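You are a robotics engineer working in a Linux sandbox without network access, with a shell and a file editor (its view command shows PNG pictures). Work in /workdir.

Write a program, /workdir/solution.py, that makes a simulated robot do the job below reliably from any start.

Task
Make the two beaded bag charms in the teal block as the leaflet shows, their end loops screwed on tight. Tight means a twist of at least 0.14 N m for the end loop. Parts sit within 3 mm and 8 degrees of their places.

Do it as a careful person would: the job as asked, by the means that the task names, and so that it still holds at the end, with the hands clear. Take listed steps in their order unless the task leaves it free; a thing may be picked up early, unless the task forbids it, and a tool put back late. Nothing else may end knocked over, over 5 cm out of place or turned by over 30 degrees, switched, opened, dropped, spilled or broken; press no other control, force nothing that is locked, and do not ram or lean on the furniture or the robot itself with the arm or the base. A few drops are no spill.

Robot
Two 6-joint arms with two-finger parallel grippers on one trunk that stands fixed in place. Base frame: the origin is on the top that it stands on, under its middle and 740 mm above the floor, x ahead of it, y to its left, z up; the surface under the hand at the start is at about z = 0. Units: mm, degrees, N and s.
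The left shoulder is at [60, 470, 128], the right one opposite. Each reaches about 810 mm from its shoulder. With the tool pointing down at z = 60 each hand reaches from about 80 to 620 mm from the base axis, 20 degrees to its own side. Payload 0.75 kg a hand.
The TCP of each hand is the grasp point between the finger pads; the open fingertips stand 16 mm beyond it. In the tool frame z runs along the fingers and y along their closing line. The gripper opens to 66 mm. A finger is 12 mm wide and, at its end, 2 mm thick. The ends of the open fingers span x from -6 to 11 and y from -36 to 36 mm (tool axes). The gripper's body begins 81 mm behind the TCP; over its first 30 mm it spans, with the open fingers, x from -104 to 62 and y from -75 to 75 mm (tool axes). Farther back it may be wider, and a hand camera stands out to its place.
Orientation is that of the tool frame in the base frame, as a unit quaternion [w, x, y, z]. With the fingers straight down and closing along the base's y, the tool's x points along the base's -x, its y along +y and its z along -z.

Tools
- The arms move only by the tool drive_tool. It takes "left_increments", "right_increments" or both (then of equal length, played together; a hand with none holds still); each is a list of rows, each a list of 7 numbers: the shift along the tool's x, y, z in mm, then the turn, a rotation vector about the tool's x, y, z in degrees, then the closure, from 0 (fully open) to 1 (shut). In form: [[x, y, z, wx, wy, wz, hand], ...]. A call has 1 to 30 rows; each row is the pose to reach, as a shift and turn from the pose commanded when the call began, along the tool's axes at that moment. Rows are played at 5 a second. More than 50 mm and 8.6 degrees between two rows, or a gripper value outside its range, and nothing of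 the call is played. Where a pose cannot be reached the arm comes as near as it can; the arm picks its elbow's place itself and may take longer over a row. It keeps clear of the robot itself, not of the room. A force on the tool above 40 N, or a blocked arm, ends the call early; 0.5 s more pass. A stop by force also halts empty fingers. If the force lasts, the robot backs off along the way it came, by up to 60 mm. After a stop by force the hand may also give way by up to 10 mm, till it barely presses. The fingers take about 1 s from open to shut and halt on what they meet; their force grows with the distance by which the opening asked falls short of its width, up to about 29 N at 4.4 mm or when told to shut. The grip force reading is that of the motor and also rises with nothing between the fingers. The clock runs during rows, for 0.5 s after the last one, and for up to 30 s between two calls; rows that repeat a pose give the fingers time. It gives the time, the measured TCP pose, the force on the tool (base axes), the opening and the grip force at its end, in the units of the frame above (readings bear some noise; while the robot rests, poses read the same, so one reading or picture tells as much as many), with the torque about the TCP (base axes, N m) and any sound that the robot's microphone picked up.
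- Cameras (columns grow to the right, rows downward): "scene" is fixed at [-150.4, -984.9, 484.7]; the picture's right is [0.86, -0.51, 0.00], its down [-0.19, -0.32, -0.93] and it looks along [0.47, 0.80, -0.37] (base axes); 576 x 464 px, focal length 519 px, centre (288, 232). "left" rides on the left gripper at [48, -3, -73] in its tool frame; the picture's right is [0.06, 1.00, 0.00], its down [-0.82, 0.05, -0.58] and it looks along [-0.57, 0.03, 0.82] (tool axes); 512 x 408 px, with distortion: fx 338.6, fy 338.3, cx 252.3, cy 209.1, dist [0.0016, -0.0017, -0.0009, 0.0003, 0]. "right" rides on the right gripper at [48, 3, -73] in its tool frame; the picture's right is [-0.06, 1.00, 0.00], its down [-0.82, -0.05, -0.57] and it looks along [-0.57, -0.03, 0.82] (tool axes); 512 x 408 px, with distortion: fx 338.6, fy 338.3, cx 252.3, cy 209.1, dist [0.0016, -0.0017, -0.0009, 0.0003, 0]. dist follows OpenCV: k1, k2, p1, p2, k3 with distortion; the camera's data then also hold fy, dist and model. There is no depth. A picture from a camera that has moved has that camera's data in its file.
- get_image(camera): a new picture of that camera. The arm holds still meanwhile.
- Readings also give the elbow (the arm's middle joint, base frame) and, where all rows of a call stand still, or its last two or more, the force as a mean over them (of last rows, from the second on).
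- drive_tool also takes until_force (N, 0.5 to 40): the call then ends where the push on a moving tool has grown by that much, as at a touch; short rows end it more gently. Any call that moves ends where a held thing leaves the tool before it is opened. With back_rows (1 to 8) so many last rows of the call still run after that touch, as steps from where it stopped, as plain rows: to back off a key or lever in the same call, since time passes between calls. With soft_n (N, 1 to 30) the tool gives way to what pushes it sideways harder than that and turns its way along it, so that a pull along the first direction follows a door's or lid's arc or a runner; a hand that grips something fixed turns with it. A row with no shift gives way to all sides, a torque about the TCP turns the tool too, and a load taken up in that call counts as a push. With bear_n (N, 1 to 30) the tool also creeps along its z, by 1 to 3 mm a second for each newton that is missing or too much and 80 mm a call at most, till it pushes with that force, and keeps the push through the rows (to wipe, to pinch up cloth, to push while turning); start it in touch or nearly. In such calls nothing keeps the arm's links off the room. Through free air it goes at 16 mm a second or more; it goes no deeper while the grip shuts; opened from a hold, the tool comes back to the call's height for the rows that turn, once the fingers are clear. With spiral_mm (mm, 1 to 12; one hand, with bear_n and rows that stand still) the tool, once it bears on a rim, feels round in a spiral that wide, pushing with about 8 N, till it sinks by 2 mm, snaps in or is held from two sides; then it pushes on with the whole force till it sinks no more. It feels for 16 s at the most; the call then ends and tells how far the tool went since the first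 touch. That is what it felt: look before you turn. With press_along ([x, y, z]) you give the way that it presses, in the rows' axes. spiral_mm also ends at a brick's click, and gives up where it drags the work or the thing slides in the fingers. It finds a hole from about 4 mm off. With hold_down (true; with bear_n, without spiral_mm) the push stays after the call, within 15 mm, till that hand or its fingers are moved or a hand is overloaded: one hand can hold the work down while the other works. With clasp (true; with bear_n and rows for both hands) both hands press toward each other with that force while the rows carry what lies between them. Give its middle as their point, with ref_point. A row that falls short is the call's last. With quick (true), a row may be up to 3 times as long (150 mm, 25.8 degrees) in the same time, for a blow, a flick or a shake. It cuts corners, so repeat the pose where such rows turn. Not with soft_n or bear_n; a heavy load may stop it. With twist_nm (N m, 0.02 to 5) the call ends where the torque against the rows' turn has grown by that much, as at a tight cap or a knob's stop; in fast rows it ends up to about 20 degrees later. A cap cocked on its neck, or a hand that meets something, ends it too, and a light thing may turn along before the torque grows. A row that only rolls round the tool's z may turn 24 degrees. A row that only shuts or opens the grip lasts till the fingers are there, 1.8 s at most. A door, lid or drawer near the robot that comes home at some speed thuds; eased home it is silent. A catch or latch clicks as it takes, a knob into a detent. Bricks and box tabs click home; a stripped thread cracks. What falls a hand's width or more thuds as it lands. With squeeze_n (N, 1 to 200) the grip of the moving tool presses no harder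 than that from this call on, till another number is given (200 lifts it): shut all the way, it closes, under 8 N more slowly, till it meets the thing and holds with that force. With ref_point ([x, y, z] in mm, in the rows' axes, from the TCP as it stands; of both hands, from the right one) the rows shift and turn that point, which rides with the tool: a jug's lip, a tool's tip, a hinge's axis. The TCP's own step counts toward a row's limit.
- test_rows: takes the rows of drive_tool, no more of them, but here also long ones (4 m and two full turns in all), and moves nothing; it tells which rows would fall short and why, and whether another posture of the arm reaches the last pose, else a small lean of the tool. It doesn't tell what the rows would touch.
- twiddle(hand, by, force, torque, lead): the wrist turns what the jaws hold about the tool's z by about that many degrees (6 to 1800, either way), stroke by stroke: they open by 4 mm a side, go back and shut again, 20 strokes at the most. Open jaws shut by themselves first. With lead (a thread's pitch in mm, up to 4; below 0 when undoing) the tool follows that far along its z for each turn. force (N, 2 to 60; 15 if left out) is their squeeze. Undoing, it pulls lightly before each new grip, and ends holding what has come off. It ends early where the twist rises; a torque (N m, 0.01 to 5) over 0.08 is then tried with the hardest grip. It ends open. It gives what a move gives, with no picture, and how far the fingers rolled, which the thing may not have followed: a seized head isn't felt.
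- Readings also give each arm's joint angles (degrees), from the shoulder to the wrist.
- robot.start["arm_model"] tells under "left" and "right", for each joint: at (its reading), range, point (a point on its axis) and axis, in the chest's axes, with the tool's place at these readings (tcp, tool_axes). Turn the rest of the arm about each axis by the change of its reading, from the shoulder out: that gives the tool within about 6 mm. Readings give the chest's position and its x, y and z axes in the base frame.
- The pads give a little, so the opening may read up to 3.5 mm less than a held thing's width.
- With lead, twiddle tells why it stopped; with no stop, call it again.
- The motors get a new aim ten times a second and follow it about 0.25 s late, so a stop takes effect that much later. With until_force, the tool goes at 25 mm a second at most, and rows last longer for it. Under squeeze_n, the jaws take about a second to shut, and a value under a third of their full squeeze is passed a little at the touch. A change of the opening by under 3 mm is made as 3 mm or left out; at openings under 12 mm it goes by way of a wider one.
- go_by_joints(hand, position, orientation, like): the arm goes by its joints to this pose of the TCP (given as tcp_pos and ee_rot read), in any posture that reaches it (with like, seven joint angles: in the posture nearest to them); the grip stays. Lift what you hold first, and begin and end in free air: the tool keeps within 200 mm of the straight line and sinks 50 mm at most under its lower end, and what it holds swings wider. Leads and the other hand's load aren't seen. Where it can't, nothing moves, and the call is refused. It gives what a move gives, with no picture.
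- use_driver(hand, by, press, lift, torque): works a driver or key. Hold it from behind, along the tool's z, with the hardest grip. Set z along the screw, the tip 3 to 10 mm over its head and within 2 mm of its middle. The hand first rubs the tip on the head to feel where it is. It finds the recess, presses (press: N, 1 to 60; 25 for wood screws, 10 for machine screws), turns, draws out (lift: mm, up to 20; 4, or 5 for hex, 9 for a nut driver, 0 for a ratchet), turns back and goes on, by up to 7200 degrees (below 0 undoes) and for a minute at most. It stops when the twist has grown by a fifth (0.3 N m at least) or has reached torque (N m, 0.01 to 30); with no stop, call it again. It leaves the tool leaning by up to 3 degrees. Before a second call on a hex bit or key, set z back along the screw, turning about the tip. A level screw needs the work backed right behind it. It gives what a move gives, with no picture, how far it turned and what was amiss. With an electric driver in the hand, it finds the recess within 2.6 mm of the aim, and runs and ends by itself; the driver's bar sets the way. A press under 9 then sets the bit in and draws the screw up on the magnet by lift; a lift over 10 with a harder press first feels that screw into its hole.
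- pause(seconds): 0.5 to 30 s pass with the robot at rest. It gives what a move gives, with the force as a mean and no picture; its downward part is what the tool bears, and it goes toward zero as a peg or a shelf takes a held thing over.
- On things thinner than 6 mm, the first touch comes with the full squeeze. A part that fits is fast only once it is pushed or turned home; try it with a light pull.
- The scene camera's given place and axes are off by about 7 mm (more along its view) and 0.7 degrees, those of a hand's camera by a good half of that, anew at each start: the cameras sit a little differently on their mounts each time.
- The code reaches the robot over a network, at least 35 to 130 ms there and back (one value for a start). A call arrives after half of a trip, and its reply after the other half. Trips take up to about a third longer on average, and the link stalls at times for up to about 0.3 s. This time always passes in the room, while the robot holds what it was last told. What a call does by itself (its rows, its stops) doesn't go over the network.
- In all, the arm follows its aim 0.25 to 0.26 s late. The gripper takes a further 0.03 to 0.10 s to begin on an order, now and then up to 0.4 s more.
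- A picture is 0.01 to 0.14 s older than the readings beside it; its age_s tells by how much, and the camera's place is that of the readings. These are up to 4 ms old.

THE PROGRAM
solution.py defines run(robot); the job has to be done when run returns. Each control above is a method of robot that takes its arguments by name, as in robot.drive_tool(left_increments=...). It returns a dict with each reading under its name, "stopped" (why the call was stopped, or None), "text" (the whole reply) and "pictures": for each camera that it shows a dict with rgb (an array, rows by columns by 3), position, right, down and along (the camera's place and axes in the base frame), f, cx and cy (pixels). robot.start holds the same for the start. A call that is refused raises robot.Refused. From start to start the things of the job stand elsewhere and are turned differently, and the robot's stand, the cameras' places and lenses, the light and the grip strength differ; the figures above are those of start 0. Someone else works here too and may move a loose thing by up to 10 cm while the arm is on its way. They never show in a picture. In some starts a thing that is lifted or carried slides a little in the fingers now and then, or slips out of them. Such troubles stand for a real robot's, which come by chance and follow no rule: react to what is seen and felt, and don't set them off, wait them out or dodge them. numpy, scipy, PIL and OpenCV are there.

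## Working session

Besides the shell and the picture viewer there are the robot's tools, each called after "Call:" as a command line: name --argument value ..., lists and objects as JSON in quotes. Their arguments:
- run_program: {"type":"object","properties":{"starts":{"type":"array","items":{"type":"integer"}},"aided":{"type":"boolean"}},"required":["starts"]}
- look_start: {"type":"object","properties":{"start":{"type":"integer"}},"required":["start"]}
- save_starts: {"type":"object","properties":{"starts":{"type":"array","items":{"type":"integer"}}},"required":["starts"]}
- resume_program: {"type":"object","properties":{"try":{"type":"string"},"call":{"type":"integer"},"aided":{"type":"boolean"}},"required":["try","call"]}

Start 0 reads:
t: 0.0
left_tcp_pos: [329.6, 125.4, 215.2]
left_ee_rot: [-0.005, 0.003, 1.0, 0.007]
left_contact_force: [0.2, 0.6, 0.0]
left_torque: [-0.02, -0.03, -0.02]
left_width: 66.1
left_gripper_force: 0.2
left_joint angles: [52.0, 16.3, 0.0, 70.7, 0.0, 94.0, 51.6]
left_elbow: [147.0, 359.1, 399.1]
right_tcp_pos: [320.8, -146.4, 215.9]
right_ee_rot: [-0.003, -0.002, 1.0, -0.006]
right_contact_force: [-0.7, 0.3, 0.4]
right_torque: [-0.04, 0.0, -0.01]
right_width: 66.1
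right_gripper_force: 0.0
right_joint angles: [51.2, 11.6, 0.0, 77.3, -0.1, 91.9, 50.9]
right_elbow: [134.0, -377.0, 410.1]
chest position: [-0.1, -0.1, 128.1]
chest axes: [[1.0, 0.0, 0.0], [0.0, 1.0, 0.0], [0.0, 0.0, 1.0]]
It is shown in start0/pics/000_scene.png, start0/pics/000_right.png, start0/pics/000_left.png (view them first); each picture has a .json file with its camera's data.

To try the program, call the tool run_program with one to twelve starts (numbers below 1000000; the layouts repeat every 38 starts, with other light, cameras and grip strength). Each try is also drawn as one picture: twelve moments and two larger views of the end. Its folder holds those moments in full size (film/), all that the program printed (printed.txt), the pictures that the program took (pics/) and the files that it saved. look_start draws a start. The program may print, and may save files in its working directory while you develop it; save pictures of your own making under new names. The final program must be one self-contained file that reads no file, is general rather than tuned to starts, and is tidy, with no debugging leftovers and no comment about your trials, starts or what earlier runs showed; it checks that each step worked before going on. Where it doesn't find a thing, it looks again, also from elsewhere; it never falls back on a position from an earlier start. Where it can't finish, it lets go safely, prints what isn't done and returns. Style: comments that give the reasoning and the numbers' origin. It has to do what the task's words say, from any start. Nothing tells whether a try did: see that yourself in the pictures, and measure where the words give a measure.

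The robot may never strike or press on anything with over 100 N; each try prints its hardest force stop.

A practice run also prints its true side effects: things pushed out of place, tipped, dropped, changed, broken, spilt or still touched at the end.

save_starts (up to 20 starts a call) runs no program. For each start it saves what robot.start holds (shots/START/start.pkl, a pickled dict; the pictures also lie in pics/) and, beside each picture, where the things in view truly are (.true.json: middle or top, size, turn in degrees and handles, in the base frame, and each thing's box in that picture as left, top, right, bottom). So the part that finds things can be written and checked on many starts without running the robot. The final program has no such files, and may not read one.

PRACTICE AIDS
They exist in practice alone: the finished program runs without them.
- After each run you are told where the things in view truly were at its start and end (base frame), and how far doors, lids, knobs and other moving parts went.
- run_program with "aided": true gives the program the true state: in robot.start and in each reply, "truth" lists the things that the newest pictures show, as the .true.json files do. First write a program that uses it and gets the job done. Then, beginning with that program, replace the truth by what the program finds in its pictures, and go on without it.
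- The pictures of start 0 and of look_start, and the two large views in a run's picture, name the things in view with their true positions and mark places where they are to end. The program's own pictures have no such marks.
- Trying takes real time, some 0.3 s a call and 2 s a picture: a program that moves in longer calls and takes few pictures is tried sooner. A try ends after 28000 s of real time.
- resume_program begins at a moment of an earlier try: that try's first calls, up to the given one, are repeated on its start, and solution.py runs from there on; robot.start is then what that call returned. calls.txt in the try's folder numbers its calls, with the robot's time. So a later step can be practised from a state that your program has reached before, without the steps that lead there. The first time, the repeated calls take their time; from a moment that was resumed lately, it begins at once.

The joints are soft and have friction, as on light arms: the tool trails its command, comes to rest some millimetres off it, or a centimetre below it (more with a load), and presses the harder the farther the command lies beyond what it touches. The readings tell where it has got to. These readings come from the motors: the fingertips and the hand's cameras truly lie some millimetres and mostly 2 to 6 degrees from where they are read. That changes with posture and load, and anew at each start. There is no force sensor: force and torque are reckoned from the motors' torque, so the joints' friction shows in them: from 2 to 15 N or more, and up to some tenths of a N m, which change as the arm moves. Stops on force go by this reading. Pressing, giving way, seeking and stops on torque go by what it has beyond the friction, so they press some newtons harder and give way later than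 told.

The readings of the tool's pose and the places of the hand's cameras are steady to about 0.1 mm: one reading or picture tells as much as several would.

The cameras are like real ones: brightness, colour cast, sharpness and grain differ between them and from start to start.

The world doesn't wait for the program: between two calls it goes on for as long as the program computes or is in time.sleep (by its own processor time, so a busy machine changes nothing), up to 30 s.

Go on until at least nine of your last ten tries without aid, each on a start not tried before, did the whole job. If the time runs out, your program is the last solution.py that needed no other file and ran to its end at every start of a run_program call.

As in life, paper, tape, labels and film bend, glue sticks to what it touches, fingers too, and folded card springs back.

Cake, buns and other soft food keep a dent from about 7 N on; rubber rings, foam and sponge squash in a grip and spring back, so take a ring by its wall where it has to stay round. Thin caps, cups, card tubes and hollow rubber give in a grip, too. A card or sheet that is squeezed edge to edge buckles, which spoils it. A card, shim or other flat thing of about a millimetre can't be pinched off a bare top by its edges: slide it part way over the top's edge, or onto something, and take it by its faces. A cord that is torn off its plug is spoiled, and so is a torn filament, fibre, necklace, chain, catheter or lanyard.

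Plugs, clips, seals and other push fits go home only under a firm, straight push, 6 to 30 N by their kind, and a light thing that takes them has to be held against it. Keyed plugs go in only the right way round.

```bash
cd /workdir; ls -laR . | head -50; cat start0/pics/*.json; nproc; free -g; python3 -c "import cv2, numpy, scipy; print(cv2.__version__, numpy.__version__, scipy.__version__)"
```

```text
.:
total 16
drwxr-xr-x  4 agent agent 4096 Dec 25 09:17 .
drwxr-xr-x 22 root  root  4096 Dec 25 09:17 ..
drwxr-xr-x  2 agent agent 4096 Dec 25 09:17 pics
drwxr-xr-x  3 agent agent 4096 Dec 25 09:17 start0

./pics:
total 8
drwxr-xr-x 2 agent agent 4096 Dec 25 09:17 .
drwxr-xr-x 4 agent agent 4096 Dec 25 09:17 ..

./start0:
total 12
drwxr-xr-x 3 agent agent 4096 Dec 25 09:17 .
drwxr-xr-x 4 agent agent 4096 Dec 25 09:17 ..
drwxr-xr-x 2 agent agent 4096 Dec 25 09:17 pics

./start0/pics:
total 976
drwxr-xr-x 2 agent agent   4096 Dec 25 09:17 .
drwxr-xr-x 3 agent agent   4096 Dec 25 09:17 ..
-rw-r--r-- 1 agent agent    273 Jan  1  1970 000_left.json
-rw-r--r-- 1 agent agent 266289 Jan  1  1970 000_left.png
-rw-r--r-- 1 agent agent    277 Jan  1  1970 000_right.json
-rw-r--r-- 1 agent agent 320922 Jan  1  1970 000_right.png
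-rw-r--r-- 1 agent agent    194 Jan  1  1970 000_scene.json
-rw-r--r-- 1 agent agent 383725 Jan  1  1970 000_scene.png
{"position": [282.4, 121.2, 289.5], "right": [-0.0545, 0.9984, 0.0149], "down": [0.822, 0.0364, 0.5683], "along": [0.5668, 0.0432, -0.8226], "f": 338.6, "cx": 252.3, "cy": 209.1, "fy": 338.3, "dist": [0.0016, -0.0017, -0.0009, 0.0003, 0], "model": "radial", "age_s": 0.027}{"position": [273.6, -141.9, 288.5], "right": [0.0558, 0.9984, -0.0132], "down": [0.8206, -0.0383, 0.5702], "along": [0.5688, -0.0427, -0.8214], "f": 338.6, "cx": 252.3, "cy": 209.1, "fy": 338.3, "dist": [0.0016, -0.0017, -0.0009, 0.0003, 0], "model": "radial", "age_s": 0.045}{"position": [-150.4, -984.9, 484.7], "right": [0.8615, -0.5078, 0.0], "down": [-0.1883, -0.3195, -0.9287], "along": [0.4716, 0.8, -0.3709], "f": 519.2, "cx": 288.0, "cy": 232.0, "age_s": 0.105}2
               total        used        free      shared  buff/cache   available
Mem:               3           0           3           0           0           3
Swap:              0           0           0
4.12.0 2.3.5 1.16.1
```

View /workdir/start0/pics/000_scene.png

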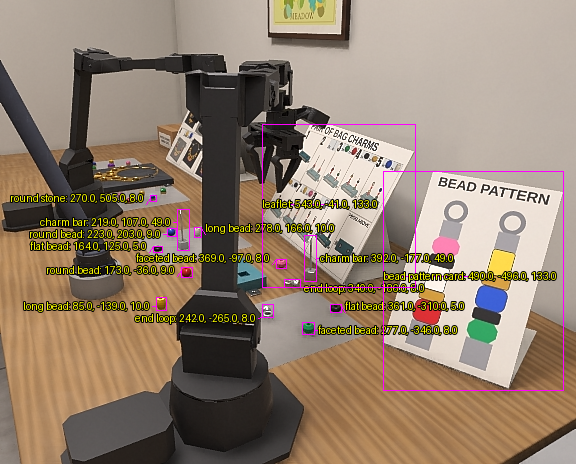

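View /workdir/start0/pics/000_right.png

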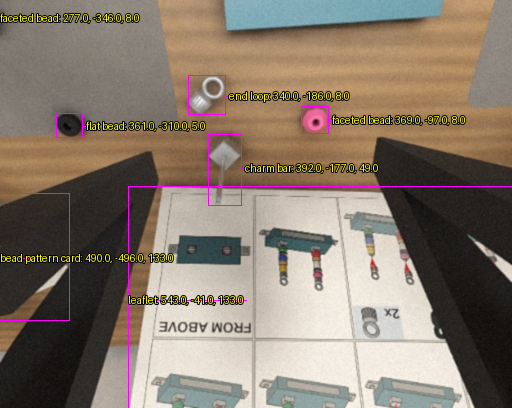

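View /workdir/start0/pics/000_left.png

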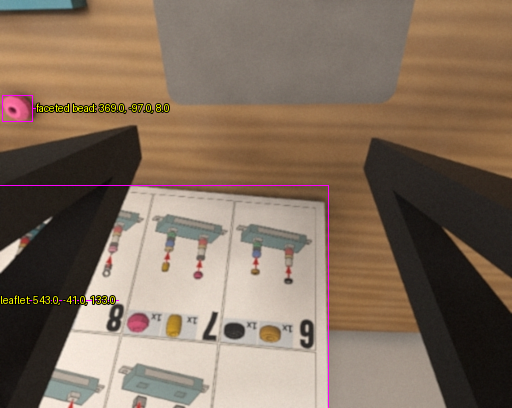

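Call:
save_starts --starts '[0,1,2,3,4,5,6,7,8,9,10,11,12,13,14,15,16,17,18,19]'

```text
shots/0: start.pkl, pics/000_scene.true.json, pics/000_right.true.json, pics/000_left.true.json
shots/1: start.pkl, pics/000_scene.true.json, pics/000_right.true.json, pics/000_left.true.json
shots/2: start.pkl, pics/000_scene.true.json, pics/000_right.true.json, pics/000_left.true.json
shots/3: start.pkl, pics/000_scene.true.json, pics/000_right.true.json, pics/000_left.true.json
shots/4: start.pkl, pics/000_scene.true.json, pics/000_right.true.json, pics/000_left.true.json
shots/5: start.pkl, pics/000_scene.true.json, pics/000_right.true.json, pics/000_left.true.json
shots/6: start.pkl, pics/000_scene.true.json, pics/000_right.true.json, pics/000_left.true.json
shots/7: start.pkl, pics/000_scene.true.json, pics/000_right.true.json, pics/000_left.true.json
shots/8: start.pkl, pics/000_scene.true.json, pics/000_right.true.json, pics/000_left.true.json
shots/9: start.pkl, pics/000_scene.true.json, pics/000_right.true.json, pics/000_left.true.json
shots/10: start.pkl, pics/000_scene.true.json, pics/000_right.true.json, pics/000_left.true.json
shots/11: start.pkl, pics/000_scene.true.json, pics/000_right.true.json, pics/000_left.true.json
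shots/12: start.pkl, pics/000_scene.true.json, pics/000_right.true.json, pics/000_left.true.json
shots/13: start.pkl, pics/000_scene.true.json, pics/000_right.true.json, pics/000_left.true.json
shots/14: start.pkl, pics/000_scene.true.json, pics/000_right.true.json, pics/000_left.true.json
shots/15: start.pkl, pics/000_scene.true.json, pics/000_right.true.json, pics/000_left.true.json
shots/16: start.pkl, pics/000_scene.true.json, pics/000_right.true.json, pics/000_left.true.json
shots/17: start.pkl, pics/000_scene.true.json, pics/000_right.true.json, pics/000_left.true.json
shots/18: start.pkl, pics/000_scene.true.json, pics/000_right.true.json, pics/000_left.true.json
shots/19: start.pkl, pics/000_scene.true.json, pics/000_right.true.json, pics/000_left.true.json
```

Call:
look_start --start 1

```text
t: 0.0
left_tcp_pos: [323.3, 140.9, 216.0]
left_ee_rot: [-0.004, 0.002, 1.0, 0.006]
left_contact_force: [0.2, -0.6, -0.3]
left_torque: [0.0, -0.03, 0.0]
left_width: 66.0
left_gripper_force: 0.0
left_joint angles: [51.3, 12.9, 0.0, 75.5, 0.0, 92.5, 51.1]
left_elbow: [137.9, 372.0, 407.1]
right_tcp_pos: [338.1, -99.0, 214.8]
right_ee_rot: [-0.006, -0.003, 1.0, -0.006]
right_contact_force: [0.4, -1.0, 0.3]
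right_torque: [-0.04, 0.05, -0.02]
right_width: 66.0
right_gripper_force: 0.0
right_joint angles: [53.1, 22.3, 0.0, 61.7, 0.2, 97.0, 52.8]
right_elbow: [161.9, -334.7, 383.1]
chest position: [-0.1, 0.0, 128.1]
chest axes: [[1.0, 0.0004, 0.0], [-0.0004, 1.0, 0.0], [0.0, 0.0, 1.0]]
pictures: runs/002_start1/pics/000_scene.png, runs/002_start1/pics/000_right.png, runs/002_start1/pics/000_left.png
```

```bash
cd /workdir; for c in scene right left; do echo $c; cat shots/0/pics/000_$c.true.json; echo; done; python3 -c "
import pickle
d=pickle.load(open('shots/0/start.pkl','rb'))
for k,v in d.items():
    if k=='pictures':
        for c,p in v.items(): print(c,{a:(b if a!='rgb' else b.shape) for a,b in p.items()})
    else: print(k,repr(v))
"
```

```text
scene
{"time_s": 0.0, "things": [{"name": "charm bar", "centre": [219.0, 107.0, 49.0], "size": [20.0, 20.0, 99.0], "yaw": -88.0, "tilt": 0, "foot_top_z": [0.0, 99.0], "box": [177, 209, 189, 250]}, {"name": "round bead", "centre": [173.0, -36.0, 9.0], "size": [22.0, 22.0, 18.0], "yaw": -100.0, "tilt": 0, "foot_top_z": [0.0, 18.0], "box": [181, 267, 192, 277]}, {"name": "long bead", "centre": [278.0, 166.0, 10.0], "size": [17.0, 17.0, 20.0], "yaw": -123.0, "tilt": 0, "foot_top_z": [0.0, 20.0], "box": [194, 227, 201, 237]}, {"name": "flat bead", "centre": [361.0, -310.0, 5.0], "size": [21.0, 21.0, 9.0], "yaw": -46.0, "tilt": 0, "foot_top_z": [0.0, 9.0], "box": [330, 304, 341, 312]}, {"name": "faceted bead", "centre": [369.0, -97.0, 8.0], "size": [22.0, 22.0, 15.0], "yaw": -19.0, "tilt": 0, "foot_top_z": [0.0, 15.0], "box": [276, 259, 286, 268]}, {"name": "charm bar", "centre": [392.0, -177.0, 49.0], "size": [20.0, 20.0, 99.0], "yaw": -47.0, "tilt": 0, "foot_top_z": [0.0, 99.0], "box": [304, 235, 316, 281]}, {"name": "faceted bead",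 "centre": [277.0, -346.0, 8.0], "size": [22.0, 22.0, 15.0], "yaw": 76.0, "tilt": 0, "foot_top_z": [0.0, 15.0], "box": [302, 322, 314, 334]}, {"name": "flat bead", "centre": [164.0, 125.0, 5.0], "size": [21.0, 21.0, 9.0], "yaw": -96.0, "tilt": 0, "foot_top_z": [0.0, 9.0], "box": [153, 246, 162, 252]}, {"name": "round bead", "centre": [223.0, 203.0, 9.0], "size": [22.0, 22.0, 18.0], "yaw": -134.0, "tilt": 0, "foot_top_z": [0.0, 18.0], "box": [167, 228, 176, 236]}, {"name": "long bead", "centre": [85.0, -139.0, 10.0], "size": [17.0, 17.0, 20.0], "yaw": -104.0, "tilt": 0, "foot_top_z": [0.0, 20.0], "box": [156, 297, 166, 310]}, {"name": "end loop", "centre": [340.0, -186.0, 8.0], "size": [19.0, 16.0, 32.0], "yaw": -139.0, "tilt": 90, "foot_top_z": [0.0, 16.0], "box": [284, 279, 300, 287]}, {"name": "end loop", "centre": [242.0, -265.0, 8.0], "size": [19.0, 16.0, 32.0], "yaw": -22.0, "tilt": 90, "foot_top_z": [0.0, 16.0], "box": [262, 304, 273, 317]}, {"name": "leaflet", "centre": [543.0, -41.0, 133.0], "size": [420.0, 193.0, 265.0], "yaw": -95.0, "tilt": 0, "foot_top_z": [0.0, 265.0], "box": [262, 124, 415, 287]}, {"name": "bead pattern card", "centre": [490.0, -496.0, 133.0], "size": [200.0, 193.0, 265.0], "yaw": -66.0, "tilt": 0, "foot_top_z": [0.0, 265.0], "box": [383, 171, 563, 390]}, {"name": "round stone", "centre": [270.0, 505.0, 8.0], "size": [17.0, 17.0, 16.0], "yaw": -90.0, "tilt": 0, "foot_top_z": [0.0, 16.0], "box": [150, 195, 156, 201]}]}
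right
{"time_s": 0.0, "things": [{"name": "charm bar", "centre": [219.0, 107.0, 49.0], "size": [20.0, 20.0, 99.0], "yaw": -88.0, "tilt": 0, "foot_top_z": [0.0, 99.0]}, {"name": "round bead", "centre": [173.0, -36.0, 9.0], "size": [22.0, 22.0, 18.0], "yaw": -100.0, "tilt": 0, "foot_top_z": [0.0, 18.0]}, {"name": "long bead", "centre": [278.0, 166.0, 10.0], "size": [17.0, 17.0, 20.0], "yaw": -123.0, "tilt": 0, "foot_top_z": [0.0, 20.0]}, {"name": "flat bead", "centre": [361.0, -310.0, 5.0], "size": [21.0, 21.0, 9.0], "yaw": -46.0, "tilt": 0, "foot_top_z": [0.0, 9.0], "box": [56, 113, 82, 137]}, {"name": "faceted bead", "centre": [369.0, -97.0, 8.0], "size": [22.0, 22.0, 15.0], "yaw": -19.0, "tilt": 0, "foot_top_z": [0.0, 15.0], "box": [301, 106, 328, 133]}, {"name": "charm bar", "centre": [392.0, -177.0, 49.0], "size": [20.0, 20.0, 99.0], "yaw": -47.0, "tilt": 0, "foot_top_z": [0.0, 99.0], "box": [208, 134, 241, 205]}, {"name": "faceted bead", "centre": [277.0, -346.0, 8.0], "size": [22.0, 22.0, 15.0], "yaw": 76.0, "tilt": 0, "foot_top_z": [0.0, 15.0], "box": [-9, 10, -3, 32]}, {"name": "flat bead", "centre": [164.0, 125.0, 5.0], "size": [21.0, 21.0, 9.0], "yaw": -96.0, "tilt": 0, "foot_top_z": [0.0, 9.0]}, {"name": "round bead", "centre": [223.0, 203.0, 9.0], "size": [22.0, 22.0, 18.0], "yaw": -134.0, "tilt": 0, "foot_top_z": [0.0, 18.0]}, {"name": "long bead", "centre": [85.0, -139.0, 10.0], "size": [17.0, 17.0, 20.0], "yaw": -104.0, "tilt": 0, "foot_top_z": [0.0, 20.0]}, {"name": "end loop", "centre": [340.0, -186.0, 8.0], "size": [19.0, 16.0, 32.0], "yaw": -139.0, "tilt": 90, "foot_top_z": [0.0, 16.0], "box": [188, 75, 225, 114]}, {"name": "end loop", "centre": [242.0, -265.0, 8.0], "size": [19.0, 16.0, 32.0], "yaw": -22.0, "tilt": 90, "foot_top_z": [0.0, 16.0]}, {"name":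 "leaflet", "centre": [543.0, -41.0, 133.0], "size": [420.0, 193.0, 265.0], "yaw": -95.0, "tilt": 0, "foot_top_z": [0.0, 265.0], "box": [128, 186, 514, 418]}, {"name": "bead pattern card", "centre": [490.0, -496.0, 133.0], "size": [200.0, 193.0, 265.0], "yaw": -66.0, "tilt": 0, "foot_top_z": [0.0, 265.0], "box": [-9, 193, 69, 320]}, {"name": "round stone", "centre": [270.0, 505.0, 8.0], "size": [17.0, 17.0, 16.0], "yaw": -90.0, "tilt": 0, "foot_top_z": [0.0, 16.0]}]}
left
{"time_s": 0.0, "things": [{"name": "charm bar", "centre": [219.0, 107.0, 49.0], "size": [20.0, 20.0, 99.0], "yaw": -88.0, "tilt": 0, "foot_top_z": [0.0, 99.0]}, {"name": "round bead", "centre": [173.0, -36.0, 9.0], "size": [22.0, 22.0, 18.0], "yaw": -100.0, "tilt": 0, "foot_top_z": [0.0, 18.0]}, {"name": "long bead", "centre": [278.0, 166.0, 10.0], "size": [17.0, 17.0, 20.0], "yaw": -123.0, "tilt": 0, "foot_top_z": [0.0, 20.0]}, {"name": "flat bead", "centre": [361.0, -310.0, 5.0], "size": [21.0, 21.0, 9.0], "yaw": -46.0, "tilt": 0, "foot_top_z": [0.0, 9.0]}, {"name": "faceted bead", "centre": [369.0, -97.0, 8.0], "size": [22.0, 22.0, 15.0], "yaw": -19.0, "tilt": 0, "foot_top_z": [0.0, 15.0], "box": [2, 95, 32, 121]}, {"name": "charm bar", "centre": [392.0, -177.0, 49.0], "size": [20.0, 20.0, 99.0], "yaw": -47.0, "tilt": 0, "foot_top_z": [0.0, 99.0]}, {"name": "faceted bead", "centre": [277.0, -346.0, 8.0], "size": [22.0, 22.0, 15.0], "yaw": 76.0, "tilt": 0, "foot_top_z": [0.0, 15.0]}, {"name": "flat bead", "centre": [164.0, 125.0, 5.0], "size": [21.0, 21.0, 9.0], "yaw": -96.0, "tilt": 0, "foot_top_z": [0.0, 9.0]}, {"name": "round bead", "centre": [223.0, 203.0, 9.0], "size": [22.0, 22.0, 18.0], "yaw": -134.0, "tilt": 0, "foot_top_z": [0.0, 18.0]}, {"name": "long bead", "centre": [85.0, -139.0, 10.0],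 "size": [17.0, 17.0, 20.0], "yaw": -104.0, "tilt": 0, "foot_top_z": [0.0, 20.0]}, {"name": "end loop", "centre": [340.0, -186.0, 8.0], "size": [19.0, 16.0, 32.0], "yaw": -139.0, "tilt": 90, "foot_top_z": [0.0, 16.0]}, {"name": "end loop", "centre": [242.0, -265.0, 8.0], "size": [19.0, 16.0, 32.0], "yaw": -22.0, "tilt": 90, "foot_top_z": [0.0, 16.0]}, {"name": "leaflet", "centre": [543.0, -41.0, 133.0], "size": [420.0, 193.0, 265.0], "yaw": -95.0, "tilt": 0, "foot_top_z": [0.0, 265.0], "box": [-9, 185, 328, 418]}, {"name": "bead pattern card", "centre": [490.0, -496.0, 133.0], "size": [200.0, 193.0, 265.0], "yaw": -66.0, "tilt": 0, "foot_top_z": [0.0, 265.0]}, {"name": "round stone", "centre": [270.0, 505.0, 8.0], "size": [17.0, 17.0, 16.0], "yaw": -90.0, "tilt": 0, "foot_top_z": [0.0, 16.0]}]}
stopped None
text 't: 0.0\nleft_tcp_pos: [329.6, 125.4, 215.2]\nleft_ee_rot: [-0.005, 0.003, 1.0, 0.007]\nleft_contact_force: [0.2, 0.6, 0.0]\nleft_torque: [-0.02, -0.03, -0.02]\nleft_width: 66.1\nleft_gripper_force: 0.2\nleft_joint angles: [52.0, 16.3, 0.0, 70.7, 0.0, 94.0, 51.6]\nleft_elbow: [147.0, 359.1, 399.1]\nright_tcp_pos: [320.8, -146.4, 215.9]\nright_ee_rot: [-0.003, -0.002, 1.0, -0.006]\nright_contact_force: [-0.7, 0.3, 0.4]\nright_torque: [-0.04, 0.0, -0.01]\nright_width: 66.1\nright_gripper_force: 0.0\nright_joint angles: [51.2, 11.6, 0.0, 77.3, -0.1, 91.9, 50.9]\nright_elbow: [134.0, -377.0, 410.1]\nchest position: [-0.1, -0.1, 128.1]\nchest axes: [[1.0, 0.0, 0.0], [0.0, 1.0, 0.0], [0.0, 0.0, 1.0]]'
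t 0.0
left_tcp_pos [329.6, 125.4, 215.2]
left_ee_rot [-0.005, 0.003, 1.0, 0.007]
left_contact_force [0.2, 0.6, 0.0]
left_torque [-0.02, -0.03, -0.02]
left_width 66.1
left_gripper_force 0.2
left_joint angles [52.0, 16.3, 0.0, 70.7, 0.0, 94.0, 51.6]
left_elbow [147.0, 359.1, 399.1]
right_tcp_pos [320.8, -146.4, 215.9]
right_ee_rot [-0.003, -0.002, 1.0, -0.006]
right_contact_force [-0.7, 0.3, 0.4]
right_torque [-0.04, 0.0, -0.01]
right_width 66.1
right_gripper_force 0.0
right_joint angles [51.2, 11.6, 0.0, 77.3, -0.1, 91.9, 50.9]
right_elbow [134.0, -377.0, 410.1]
chest position [-0.1, -0.1, 128.1]
chest axes [[1.0, 0.0, 0.0], [0.0, 1.0, 0.0], [0.0, 0.0, 1.0]]
scene {'position': array([-150.4, -984.9,  484.7]), 'right': array([ 0.8615, -0.5078,  0.    ]), 'down': array([-0.1883, -0.3195, -0.9287]), 'along': array([ 0.4716,  0.8   , -0.3709]), 'f': 519.2, 'cx': 288.0, 'cy': 232.0, 'age_s': 0.105, 'rgb': (464, 576, 3)}
right {'position': array([ 273.6, -141.9,  288.5]), 'right': array([ 0.0558,  0.9984, -0.0132]), 'down': array([ 0.8206, -0.0383,  0.5702]), 'along': array([ 0.5688, -0.0427, -0.8214]), 'f': 338.6, 'cx': 252.3, 'cy': 209.1, 'fy': 338.3, 'dist': array([ 0.0016, -0.0017, -0.0009,  0.0003,  0.    ]), 'model': 'radial', 'age_s': 0.045, 'rgb': (408, 512, 3)}
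left {'position': array([282.4, 121.2, 289.5]), 'right': array([-0.0545,  0.9984,  0.0149]), 'down': array([0.822 , 0.0364, 0.5683]), 'along': array([ 0.5668,  0.0432, -0.8226]), 'f': 338.6, 'cx': 252.3, 'cy': 209.1, 'fy': 338.3, 'dist': array([ 0.0016, -0.0017, -0.0009,  0.0003,  0.    ]), 'model': 'radial', 'age_s': 0.027, 'rgb': (408, 512, 3)}
arm_model {'left': {'at': [51.98, 16.27, 0.0, 70.72, -0.03, 94.03, 51.62], 'range': [[-175.0, 175.0], [-104.0, 70.0], [0.0, 0.0], [2.0, 178.0], [-175.0, 175.0], [-105.0, 126.0], [-175.0, 175.0]], 'point': [[60.0, 470.0, -48.0], [60.0, 470.0, 0.0], [60.0, 470.0, 0.0], [147.0, 358.7, 271.3], [270.0, 201.4, 281.8], [331.5, 122.7, 287.0], [330.4, 124.2, 182.3]], 'axis': [[0.0, 0.0, -1.0], [0.7878, 0.6159, 0.0], [0.0, 0.0, 0.0], [0.7878, 0.6159, 0.0], [-0.6151, 0.7867, -0.0524], [0.7878, 0.616, 0.0005], [0.0107, -0.0145, 0.9998]], 'slides': [False, False, False, False, False, False, False], 'tcp': [329.5, 125.6, 87.3], 'tool_axes': [[-0.9999, 0.0054, 0.01], [0.0055, 0.9999, 0.0144], [-0.0099, 0.0145, -0.9998]]}, 'right': {'at': [51.18, 11.61, 0.0, 77.31, -0.08, 91.94, 50.91], 'range': [[-175.0, 175.0], [-104.0, 70.0], [0.0, 0.0], [2.0, 178.0], [-175.0, 175.0], [-105.0, 126.0], [-175.0, 175.0]], 'point': [[60.0, -470.0, -48.0], [60.0, -470.0, 0.0], [60.0, -470.0, 0.0], [134.4, -377.5, 281.9], [259.8, -221.7, 285.7], [322.4, -143.8, 287.5], [321.6, -145.1, 182.8]], 'axis': [[0.0, 0.0, 1.0], [-0.7792, 0.6268, 0.0], [0.0, 0.0, 0.0], [-0.7792, 0.6268, 0.0], [0.6267, 0.779, 0.0188], [-0.7791, 0.6269, -0.0014], [-0.0084, -0.0126, -0.9999]], 'slides': [False, False, False, False, False, False, False], 'tcp': [320.8, -146.3, 87.8], 'tool_axes': [[-1.0, -0.0039, 0.0077], [-0.004, 0.9999, -0.0126], [-0.0076, -0.0126, -0.9999]]}}
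```

View /workdir/runs/002_start1/pics/000_scene.png

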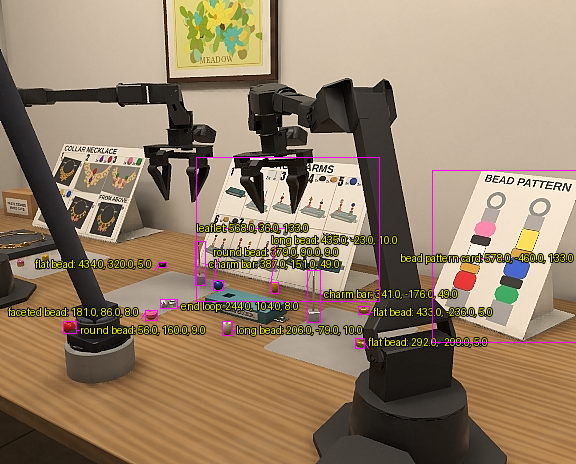

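```bash
cd /workdir; mkdir -p tmp; cat > mont.py <<'E'
import sys, cv2, numpy as np
def mont(files, cols, out, scale=1.0, labels=None):
    ims=[cv2.imread(f) if isinstance(f,str) else f for f in files]
    h=max(i.shape[0] for i in ims); w=max(i.shape[1] for i in ims)
    rows=(len(ims)+cols-1)//cols
    M=np.zeros((rows*h,cols*w,3),np.uint8)
    for k,i in enumerate(ims):
        i=i.copy()
        if labels: cv2.putText(i,str(labels[k]),(4,16),0,0.5,(0,255,255),1,cv2.LINE_AA)
        M[k//cols*h:k//cols*h+i.shape[0],k%cols*w:k%cols*w+i.shape[1]]=i
    if scale!=1: M=cv2.resize(M,None,fx=scale,fy=scale,interpolation=cv2.INTER_AREA if scale<1 else cv2.INTER_CUBIC)
    cv2.imwrite(out,M)
if __name__=='__main__':
    out,cols,scale=sys.argv[1],int(sys.argv[2]),float(sys.argv[3])
    mont(sys.argv[4:],cols,out,scale,[ '/'.join(f.split('/')[-3::2]) for f in sys.argv[4:]])
E
python3 mont.py tmp/m.png 3 1 shots/{0,2,3,4,5,6}/pics/000_scene.png
```

```text
(no output)
```

View /workdir/tmp/m.png

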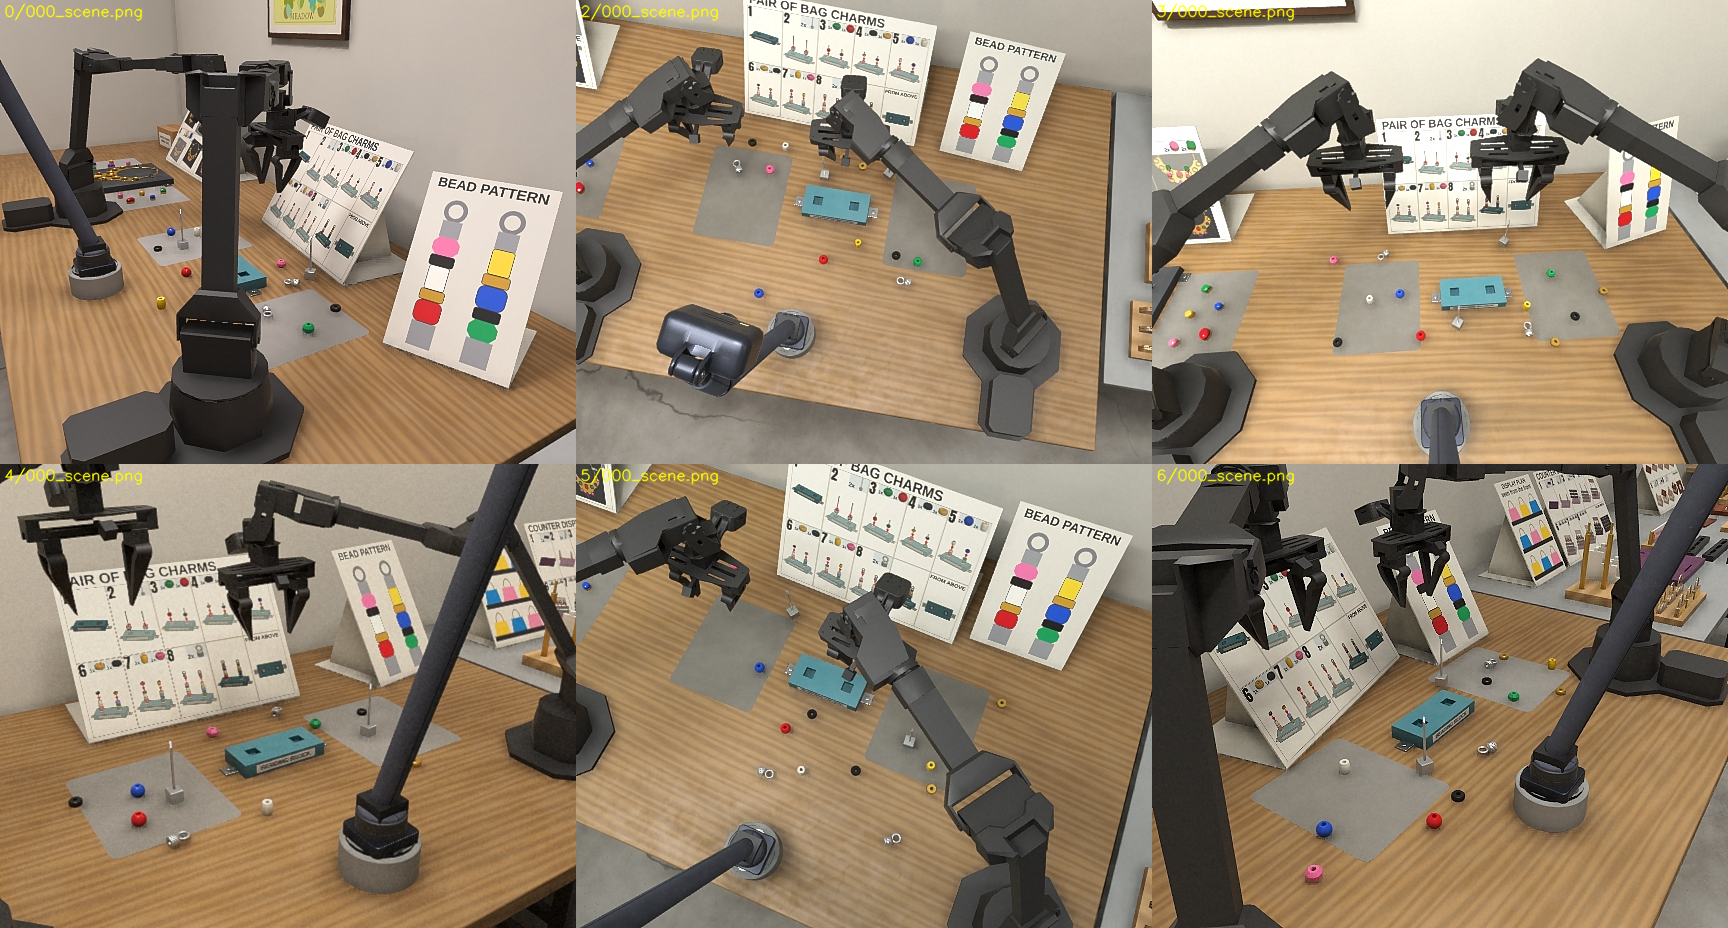

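Call:
save_starts --starts '[20,21,22,23,24,25,26,27,28,29,30,31,32,33,34,35,36,37,38,39]'

```text
shots/20: start.pkl, pics/000_scene.true.json, pics/000_right.true.json, pics/000_left.true.json
shots/21: start.pkl, pics/000_scene.true.json, pics/000_right.true.json, pics/000_left.true.json
shots/22: start.pkl, pics/000_scene.true.json, pics/000_right.true.json, pics/000_left.true.json
shots/23: start.pkl, pics/000_scene.true.json, pics/000_right.true.json, pics/000_left.true.json
shots/24: start.pkl, pics/000_scene.true.json, pics/000_right.true.json, pics/000_left.true.json
shots/25: start.pkl, pics/000_scene.true.json, pics/000_right.true.json, pics/000_left.true.json
shots/26: start.pkl, pics/000_scene.true.json, pics/000_right.true.json, pics/000_left.true.json
shots/27: start.pkl, pics/000_scene.true.json, pics/000_right.true.json, pics/000_left.true.json
shots/28: start.pkl, pics/000_scene.true.json, pics/000_right.true.json, pics/000_left.true.json
shots/29: start.pkl, pics/000_scene.true.json, pics/000_right.true.json, pics/000_left.true.json
shots/30: start.pkl, pics/000_scene.true.json, pics/000_right.true.json, pics/000_left.true.json
shots/31: start.pkl, pics/000_scene.true.json, pics/000_right.true.json, pics/000_left.true.json
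shots/32: start.pkl, pics/000_scene.true.json, pics/000_right.true.json, pics/000_left.true.json
shots/33: start.pkl, pics/000_scene.true.json, pics/000_right.true.json, pics/000_left.true.json
shots/34: start.pkl, pics/000_scene.true.json, pics/000_right.true.json, pics/000_left.true.json
shots/35: start.pkl, pics/000_scene.true.json, pics/000_right.true.json, pics/000_left.true.json
shots/36: start.pkl, pics/000_scene.true.json, pics/000_right.true.json, pics/000_left.true.json
shots/37: start.pkl, pics/000_scene.true.json, pics/000_right.true.json, pics/000_left.true.json
shots/38: start.pkl, pics/000_scene.true.json, pics/000_right.true.json, pics/000_left.true.json
shots/39: start.pkl, pics/000_scene.true.json, pics/000_right.true.json, pics/000_left.true.json
```

```bash
cd /workdir; python3 mont.py tmp/m.png 4 0.85 shots/{7,8,9,10,11,12,13,14,15,16,17,18}/pics/000_scene.png; python3 - <<'E'
import json,collections,numpy as np,pickle
D=collections.defaultdict(list)
for s in range(40):
    seen={}
    for c in ['scene','left','right']:
        for t in json.load(open(f'shots/{s}/pics/000_{c}.true.json'))['things']:
            seen[(t['name'],tuple(t['centre']))]=t
    for t in seen.values(): D[t['name']].append(t)
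    d=pickle.load(open(f'shots/{s}/start.pkl','rb'))
    print(s,len(seen),d['pictures']['scene']['position'],d['pictures']['scene']['f'],d['pictures']['left']['f'],d['pictures']['right']['f'],d['pictures']['left']['rgb'].shape,d['chest position'],d['left_tcp_pos'],d['right_tcp_pos'])
for k,v in D.items():
    c=np.array([t['centre'] for t in v]); print(k,len(v),c.min(0),c.max(0),set(tuple(t['size']) for t in v),set(t['tilt'] for t in v),min(t['yaw'] for t in v),max(t['yaw'] for t in v))
E
```

```text
0 15 [-150.4 -984.9  484.7] 519.2 338.6 338.6 (408, 512, 3) [-0.1, -0.1, 128.1] [329.6, 125.4, 215.2] [320.8, -146.4, 215.9]
1 14 [-477.1 -653.1  386.2] 539.8 338.6 338.6 (408, 512, 3) [-0.1, 0.0, 128.1] [323.3, 140.9, 216.0] [338.1, -99.0, 214.8]
2 16 [-201.9 -188.8 1382.2] 637.4 338.6 338.6 (408, 512, 3) [0.1, -0.0, 128.0] [299.8, 187.4, 300.2] [344.3, -76.8, 214.9]
3 15 [-79.3  -5.4 656. ] 298.3 338.6 338.6 (408, 512, 3) [0.1, -0.1, 128.0] [333.8, 113.0, 263.3] [320.6, -149.0, 276.4]
4 13 [-474.8  436.3  511.8] 637.4 338.6 338.6 (408, 512, 3) [-0.1, 0.0, 128.1] [269.0, 230.3, 318.5] [347.9, -58.5, 214.6]
5 16 [ -10.2 -232.2 1074.9] 550.5 338.6 338.6 (408, 512, 3) [-0.1, -0.3, 128.1] [361.3, 208.6, 216.3] [339.4, -94.4, 214.8]
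6 16 [-235.   595.8  537.7] 578.8 338.6 338.6 (408, 512, 3) [-0.1, -0.1, 127.9] [315.8, 159.1, 253.5] [326.3, -132.9, 216.1]
7 16 [-102.8   13.9  634.6] 217.0 338.6 338.6 (408, 512, 3) [-0.1, -0.0, 127.9] [349.2, 447.7, 336.6] [395.5, -469.4, 203.8]
8 15 [-101.  -239.7 1037.1] 500.2 338.6 338.6 (408, 512, 3) [0.0, -0.1, 127.9] [319.0, 151.9, 282.3] [328.0, -129.8, 254.9]
9 16 [-211.6  369.4  881.1] 637.4 338.6 338.6 (408, 512, 3) [0.3, -0.0, 128.1] [302.0, 183.9, 291.5] [348.1, -60.6, 241.1]
10 15 [-303.2  833.8  889.1] 637.4 338.6 338.6 (408, 512, 3) [0.0, -0.0, 128.0] [318.0, 153.0, 258.8] [341.7, -87.0, 214.8]
11 16 [-99.7  18.  637.6] 272.9 338.6 338.6 (408, 512, 3) [0.0, 0.0, 128.0] [322.3, 317.0, 290.1] [288.4, -16.0, 214.7]
12 16 [-207.9 -419.3  919.3] 595.8 338.6 338.6 (408, 512, 3) [-0.1, -0.0, 127.9] [273.3, 352.4, 316.3] [395.7, -468.8, 203.4]
13 16 [-337.2  470.   484.2] 637.4 338.6 338.6 (408, 512, 3) [-0.1, 0.1, 128.1] [305.4, 177.2, 239.3] [344.4, -77.4, 215.1]
14 16 [-370.8 -391.1  898.1] 557.1 338.6 338.6 (408, 512, 3) [-0.0, 0.1, 128.2] [310.7, 478.1, 339.5] [395.2, -470.9, 203.2]
15 16 [-91.2   2.  642.7] 241.7 338.6 338.6 (408, 512, 3) [-0.2, -0.1, 127.9] [384.9, 425.7, 238.2] [500.5, -469.7, 201.5]
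16 16 [ -81.9  -95.7 1058.6] 563.8 338.6 338.6 (408, 512, 3) [-0.1, 0.1, 128.1] [327.7, 129.5, 215.1] [333.4, -114.3, 215.3]
17 16 [-92.3 -15.4 643.2] 259.7 338.6 338.6 (408, 512, 3) [-0.0, -0.1, 128.0] [331.9, 117.8, 215.3] [300.0, -186.3, 263.9]
18 16 [-148.   -91.7 1098. ] 511.3 338.6 338.6 (408, 512, 3) [0.1, 0.1, 128.0] [287.9, 398.0, 288.8] [395.1, -470.2, 203.4]
19 14 [-350.2  547.3  708.3] 634.2 338.6 338.6 (408, 512, 3) [-0.0, 0.1, 128.0] [410.4, 332.3, 216.1] [347.7, -62.1, 214.7]
20 16 [-235.5  546.9  904.2] 498.7 338.6 338.6 (408, 512, 3) [0.1, 0.0, 128.0] [318.5, 401.7, 273.3] [300.9, -469.4, 324.8]
21 16 [-340.   582.8 1084. ] 637.4 338.6 338.6 (408, 512, 3) [-0.1, -0.0, 128.1] [362.6, 206.2, 216.1] [333.5, -113.8, 215.6]
22 16 [-724.1  807.   500.6] 637.4 338.6 338.6 (408, 512, 3) [0.0, 0.1, 128.0] [311.6, 325.0, 289.7] [395.5, -470.3, 203.4]
23 16 [-199.4 -313.7 1458.9] 637.4 338.6 338.6 (408, 512, 3) [-0.1, -0.1, 128.0] [331.3, 120.3, 215.5] [367.9, -194.7, 215.8]
24 15 [-557.8  355.3  354.9] 637.4 338.6 338.6 (408, 512, 3) [-0.1, 0.2, 128.1] [304.5, 179.3, 258.1] [327.9, -129.2, 215.8]
25 15 [-415.2 -614.2  611.4] 484.3 338.6 338.6 (408, 512, 3) [-0.0, 0.1, 128.0] [300.0, 186.9, 285.3] [347.0, -62.3, 214.2]
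26 16 [-148.5 -195.1 1002.4] 584.1 338.6 338.6 (408, 512, 3) [0.1, -0.0, 128.0] [277.4, 219.4, 315.2] [395.7, -470.6, 203.7]
27 16 [-108.6   74.9 1372.7] 637.4 338.6 338.6 (408, 512, 3) [-0.1, -0.0, 128.0] [301.0, 184.6, 272.9] [329.1, -126.9, 215.7]
28 16 [-299.1  617.8  368.2] 637.4 338.6 338.6 (408, 512, 3) [0.1, 0.0, 128.1] [328.8, 127.4, 215.6] [362.2, -206.0, 216.1]
29 16 [-102.8  -14.4  634.5] 238.7 338.6 338.6 (408, 512, 3) [-0.1, -0.1, 128.0] [379.7, 244.7, 216.2] [350.1, -41.6, 214.1]
30 15 [  -7.1  -27.5 1060.2] 506.2 338.6 338.6 (408, 512, 3) [0.1, -0.0, 128.0] [296.9, 192.8, 303.8] [288.8, -20.5, 214.3]
31 16 [-89.3 -22.2 647.9] 284.7 338.6 338.6 (408, 512, 3) [-0.0, -0.1, 128.1] [331.4, 119.4, 215.7] [318.8, -149.4, 215.7]
32 16 [-231.3   62.  1350.1] 637.4 338.6 338.6 (408, 512, 3) [0.1, -0.0, 127.9] [319.9, 148.0, 244.9] [368.4, -194.8, 216.2]
33 16 [-105.4  -91.2 1281.7] 637.4 338.6 338.6 (408, 512, 3) [0.1, -0.1, 128.1] [323.8, 140.2, 239.1] [273.6, -90.1, 274.1]
34 16 [-132.1  531.4  798.9] 560.0 338.6 338.6 (408, 512, 3) [-0.1, -0.1, 128.0] [432.6, 332.1, 216.0] [350.6, -36.3, 214.7]
35 16 [-143.6 -728.6 1182.7] 637.4 338.6 338.6 (408, 512, 3) [0.0, -0.1, 127.9] [405.5, 343.0, 241.0] [288.7, -11.8, 214.4]
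36 16 [-220.5  526.   895.4] 535.8 338.6 338.6 (408, 512, 3) [-0.0, 0.0, 128.1] [274.3, 407.1, 275.4] [288.5, 8.5, 214.2]
37 16 [-353.7  408.2  735.4] 637.4 338.6 338.6 (408, 512, 3) [0.1, -0.1, 127.9] [280.8, 215.0, 287.2] [344.7, -75.7, 215.0]
38 16 [-87.9  -9.5 646.5] 292.2 338.6 338.6 (408, 512, 3) [0.2, -0.2, 128.0] [319.4, 149.4, 216.0] [376.7, -177.6, 215.3]
39 15 [-326.3 -558.7  759.6] 559.8 338.6 338.6 (408, 512, 3) [0.1, -0.2, 127.9] [321.9, 144.6, 239.4] [376.6, -177.9, 216.2]
charm bar 78 [  44. -326.   49.] [499. 247.  49.] {(20.0, 20.0, 99.0)} {0} -139.0 -44.0
round bead 79 [  4. -92.   9.] [470. 381.   9.] {(22.0, 22.0, 18.0)} {0} -176.0 174.0
long bead 75 [   1. -418.   10.] [467. 377.  10.] {(17.0, 17.0, 20.0)} {0} -164.0 179.0
flat bead 151 [ -22. -537.    5.] [532. 375.   5.] {(21.0, 21.0, 9.0)} {0} -178.0 180.0
faceted bead 78 [  22. -383.    8.] [545. 351.   8.] {(22.0, 22.0, 15.0)} {0} -173.0 174.0
end loop 79 [  14. -409.    8.] [503. 313.   8.] {(19.0, 16.0, 32.0)} {90} -177.0 180.0
leaflet 32 [ 404. -125.  133.] [659. 150. 133.] {(420.0, 193.0, 265.0)} {0} -95.0 -76.0
bead pattern card 32 [ 348. -496.  133.] [ 664. -298.  133.] {(200.0, 193.0, 265.0)} {0} -129.0 -53.0
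round stone 8 [220. 455.   8.] [370. 605.   8.] {(17.0, 17.0, 16.0)} {0} -90.0 -90.0
sign post 3 [ 205. -815.  103.] [ 253. -683.  103.] {(14.0, 14.0, 193.0)} {0} 90.0 90.0
display plan card 5 [ 479. -830.  133.] [ 529. -780.  133.] {(200.0, 193.0, 265.0)} {0} -90.0 -90.0
oval stone 5 [155. 460.   8.] [305. 610.   8.] {(21.0, 28.0, 16.0)} {0} -65.0 -65.0
```

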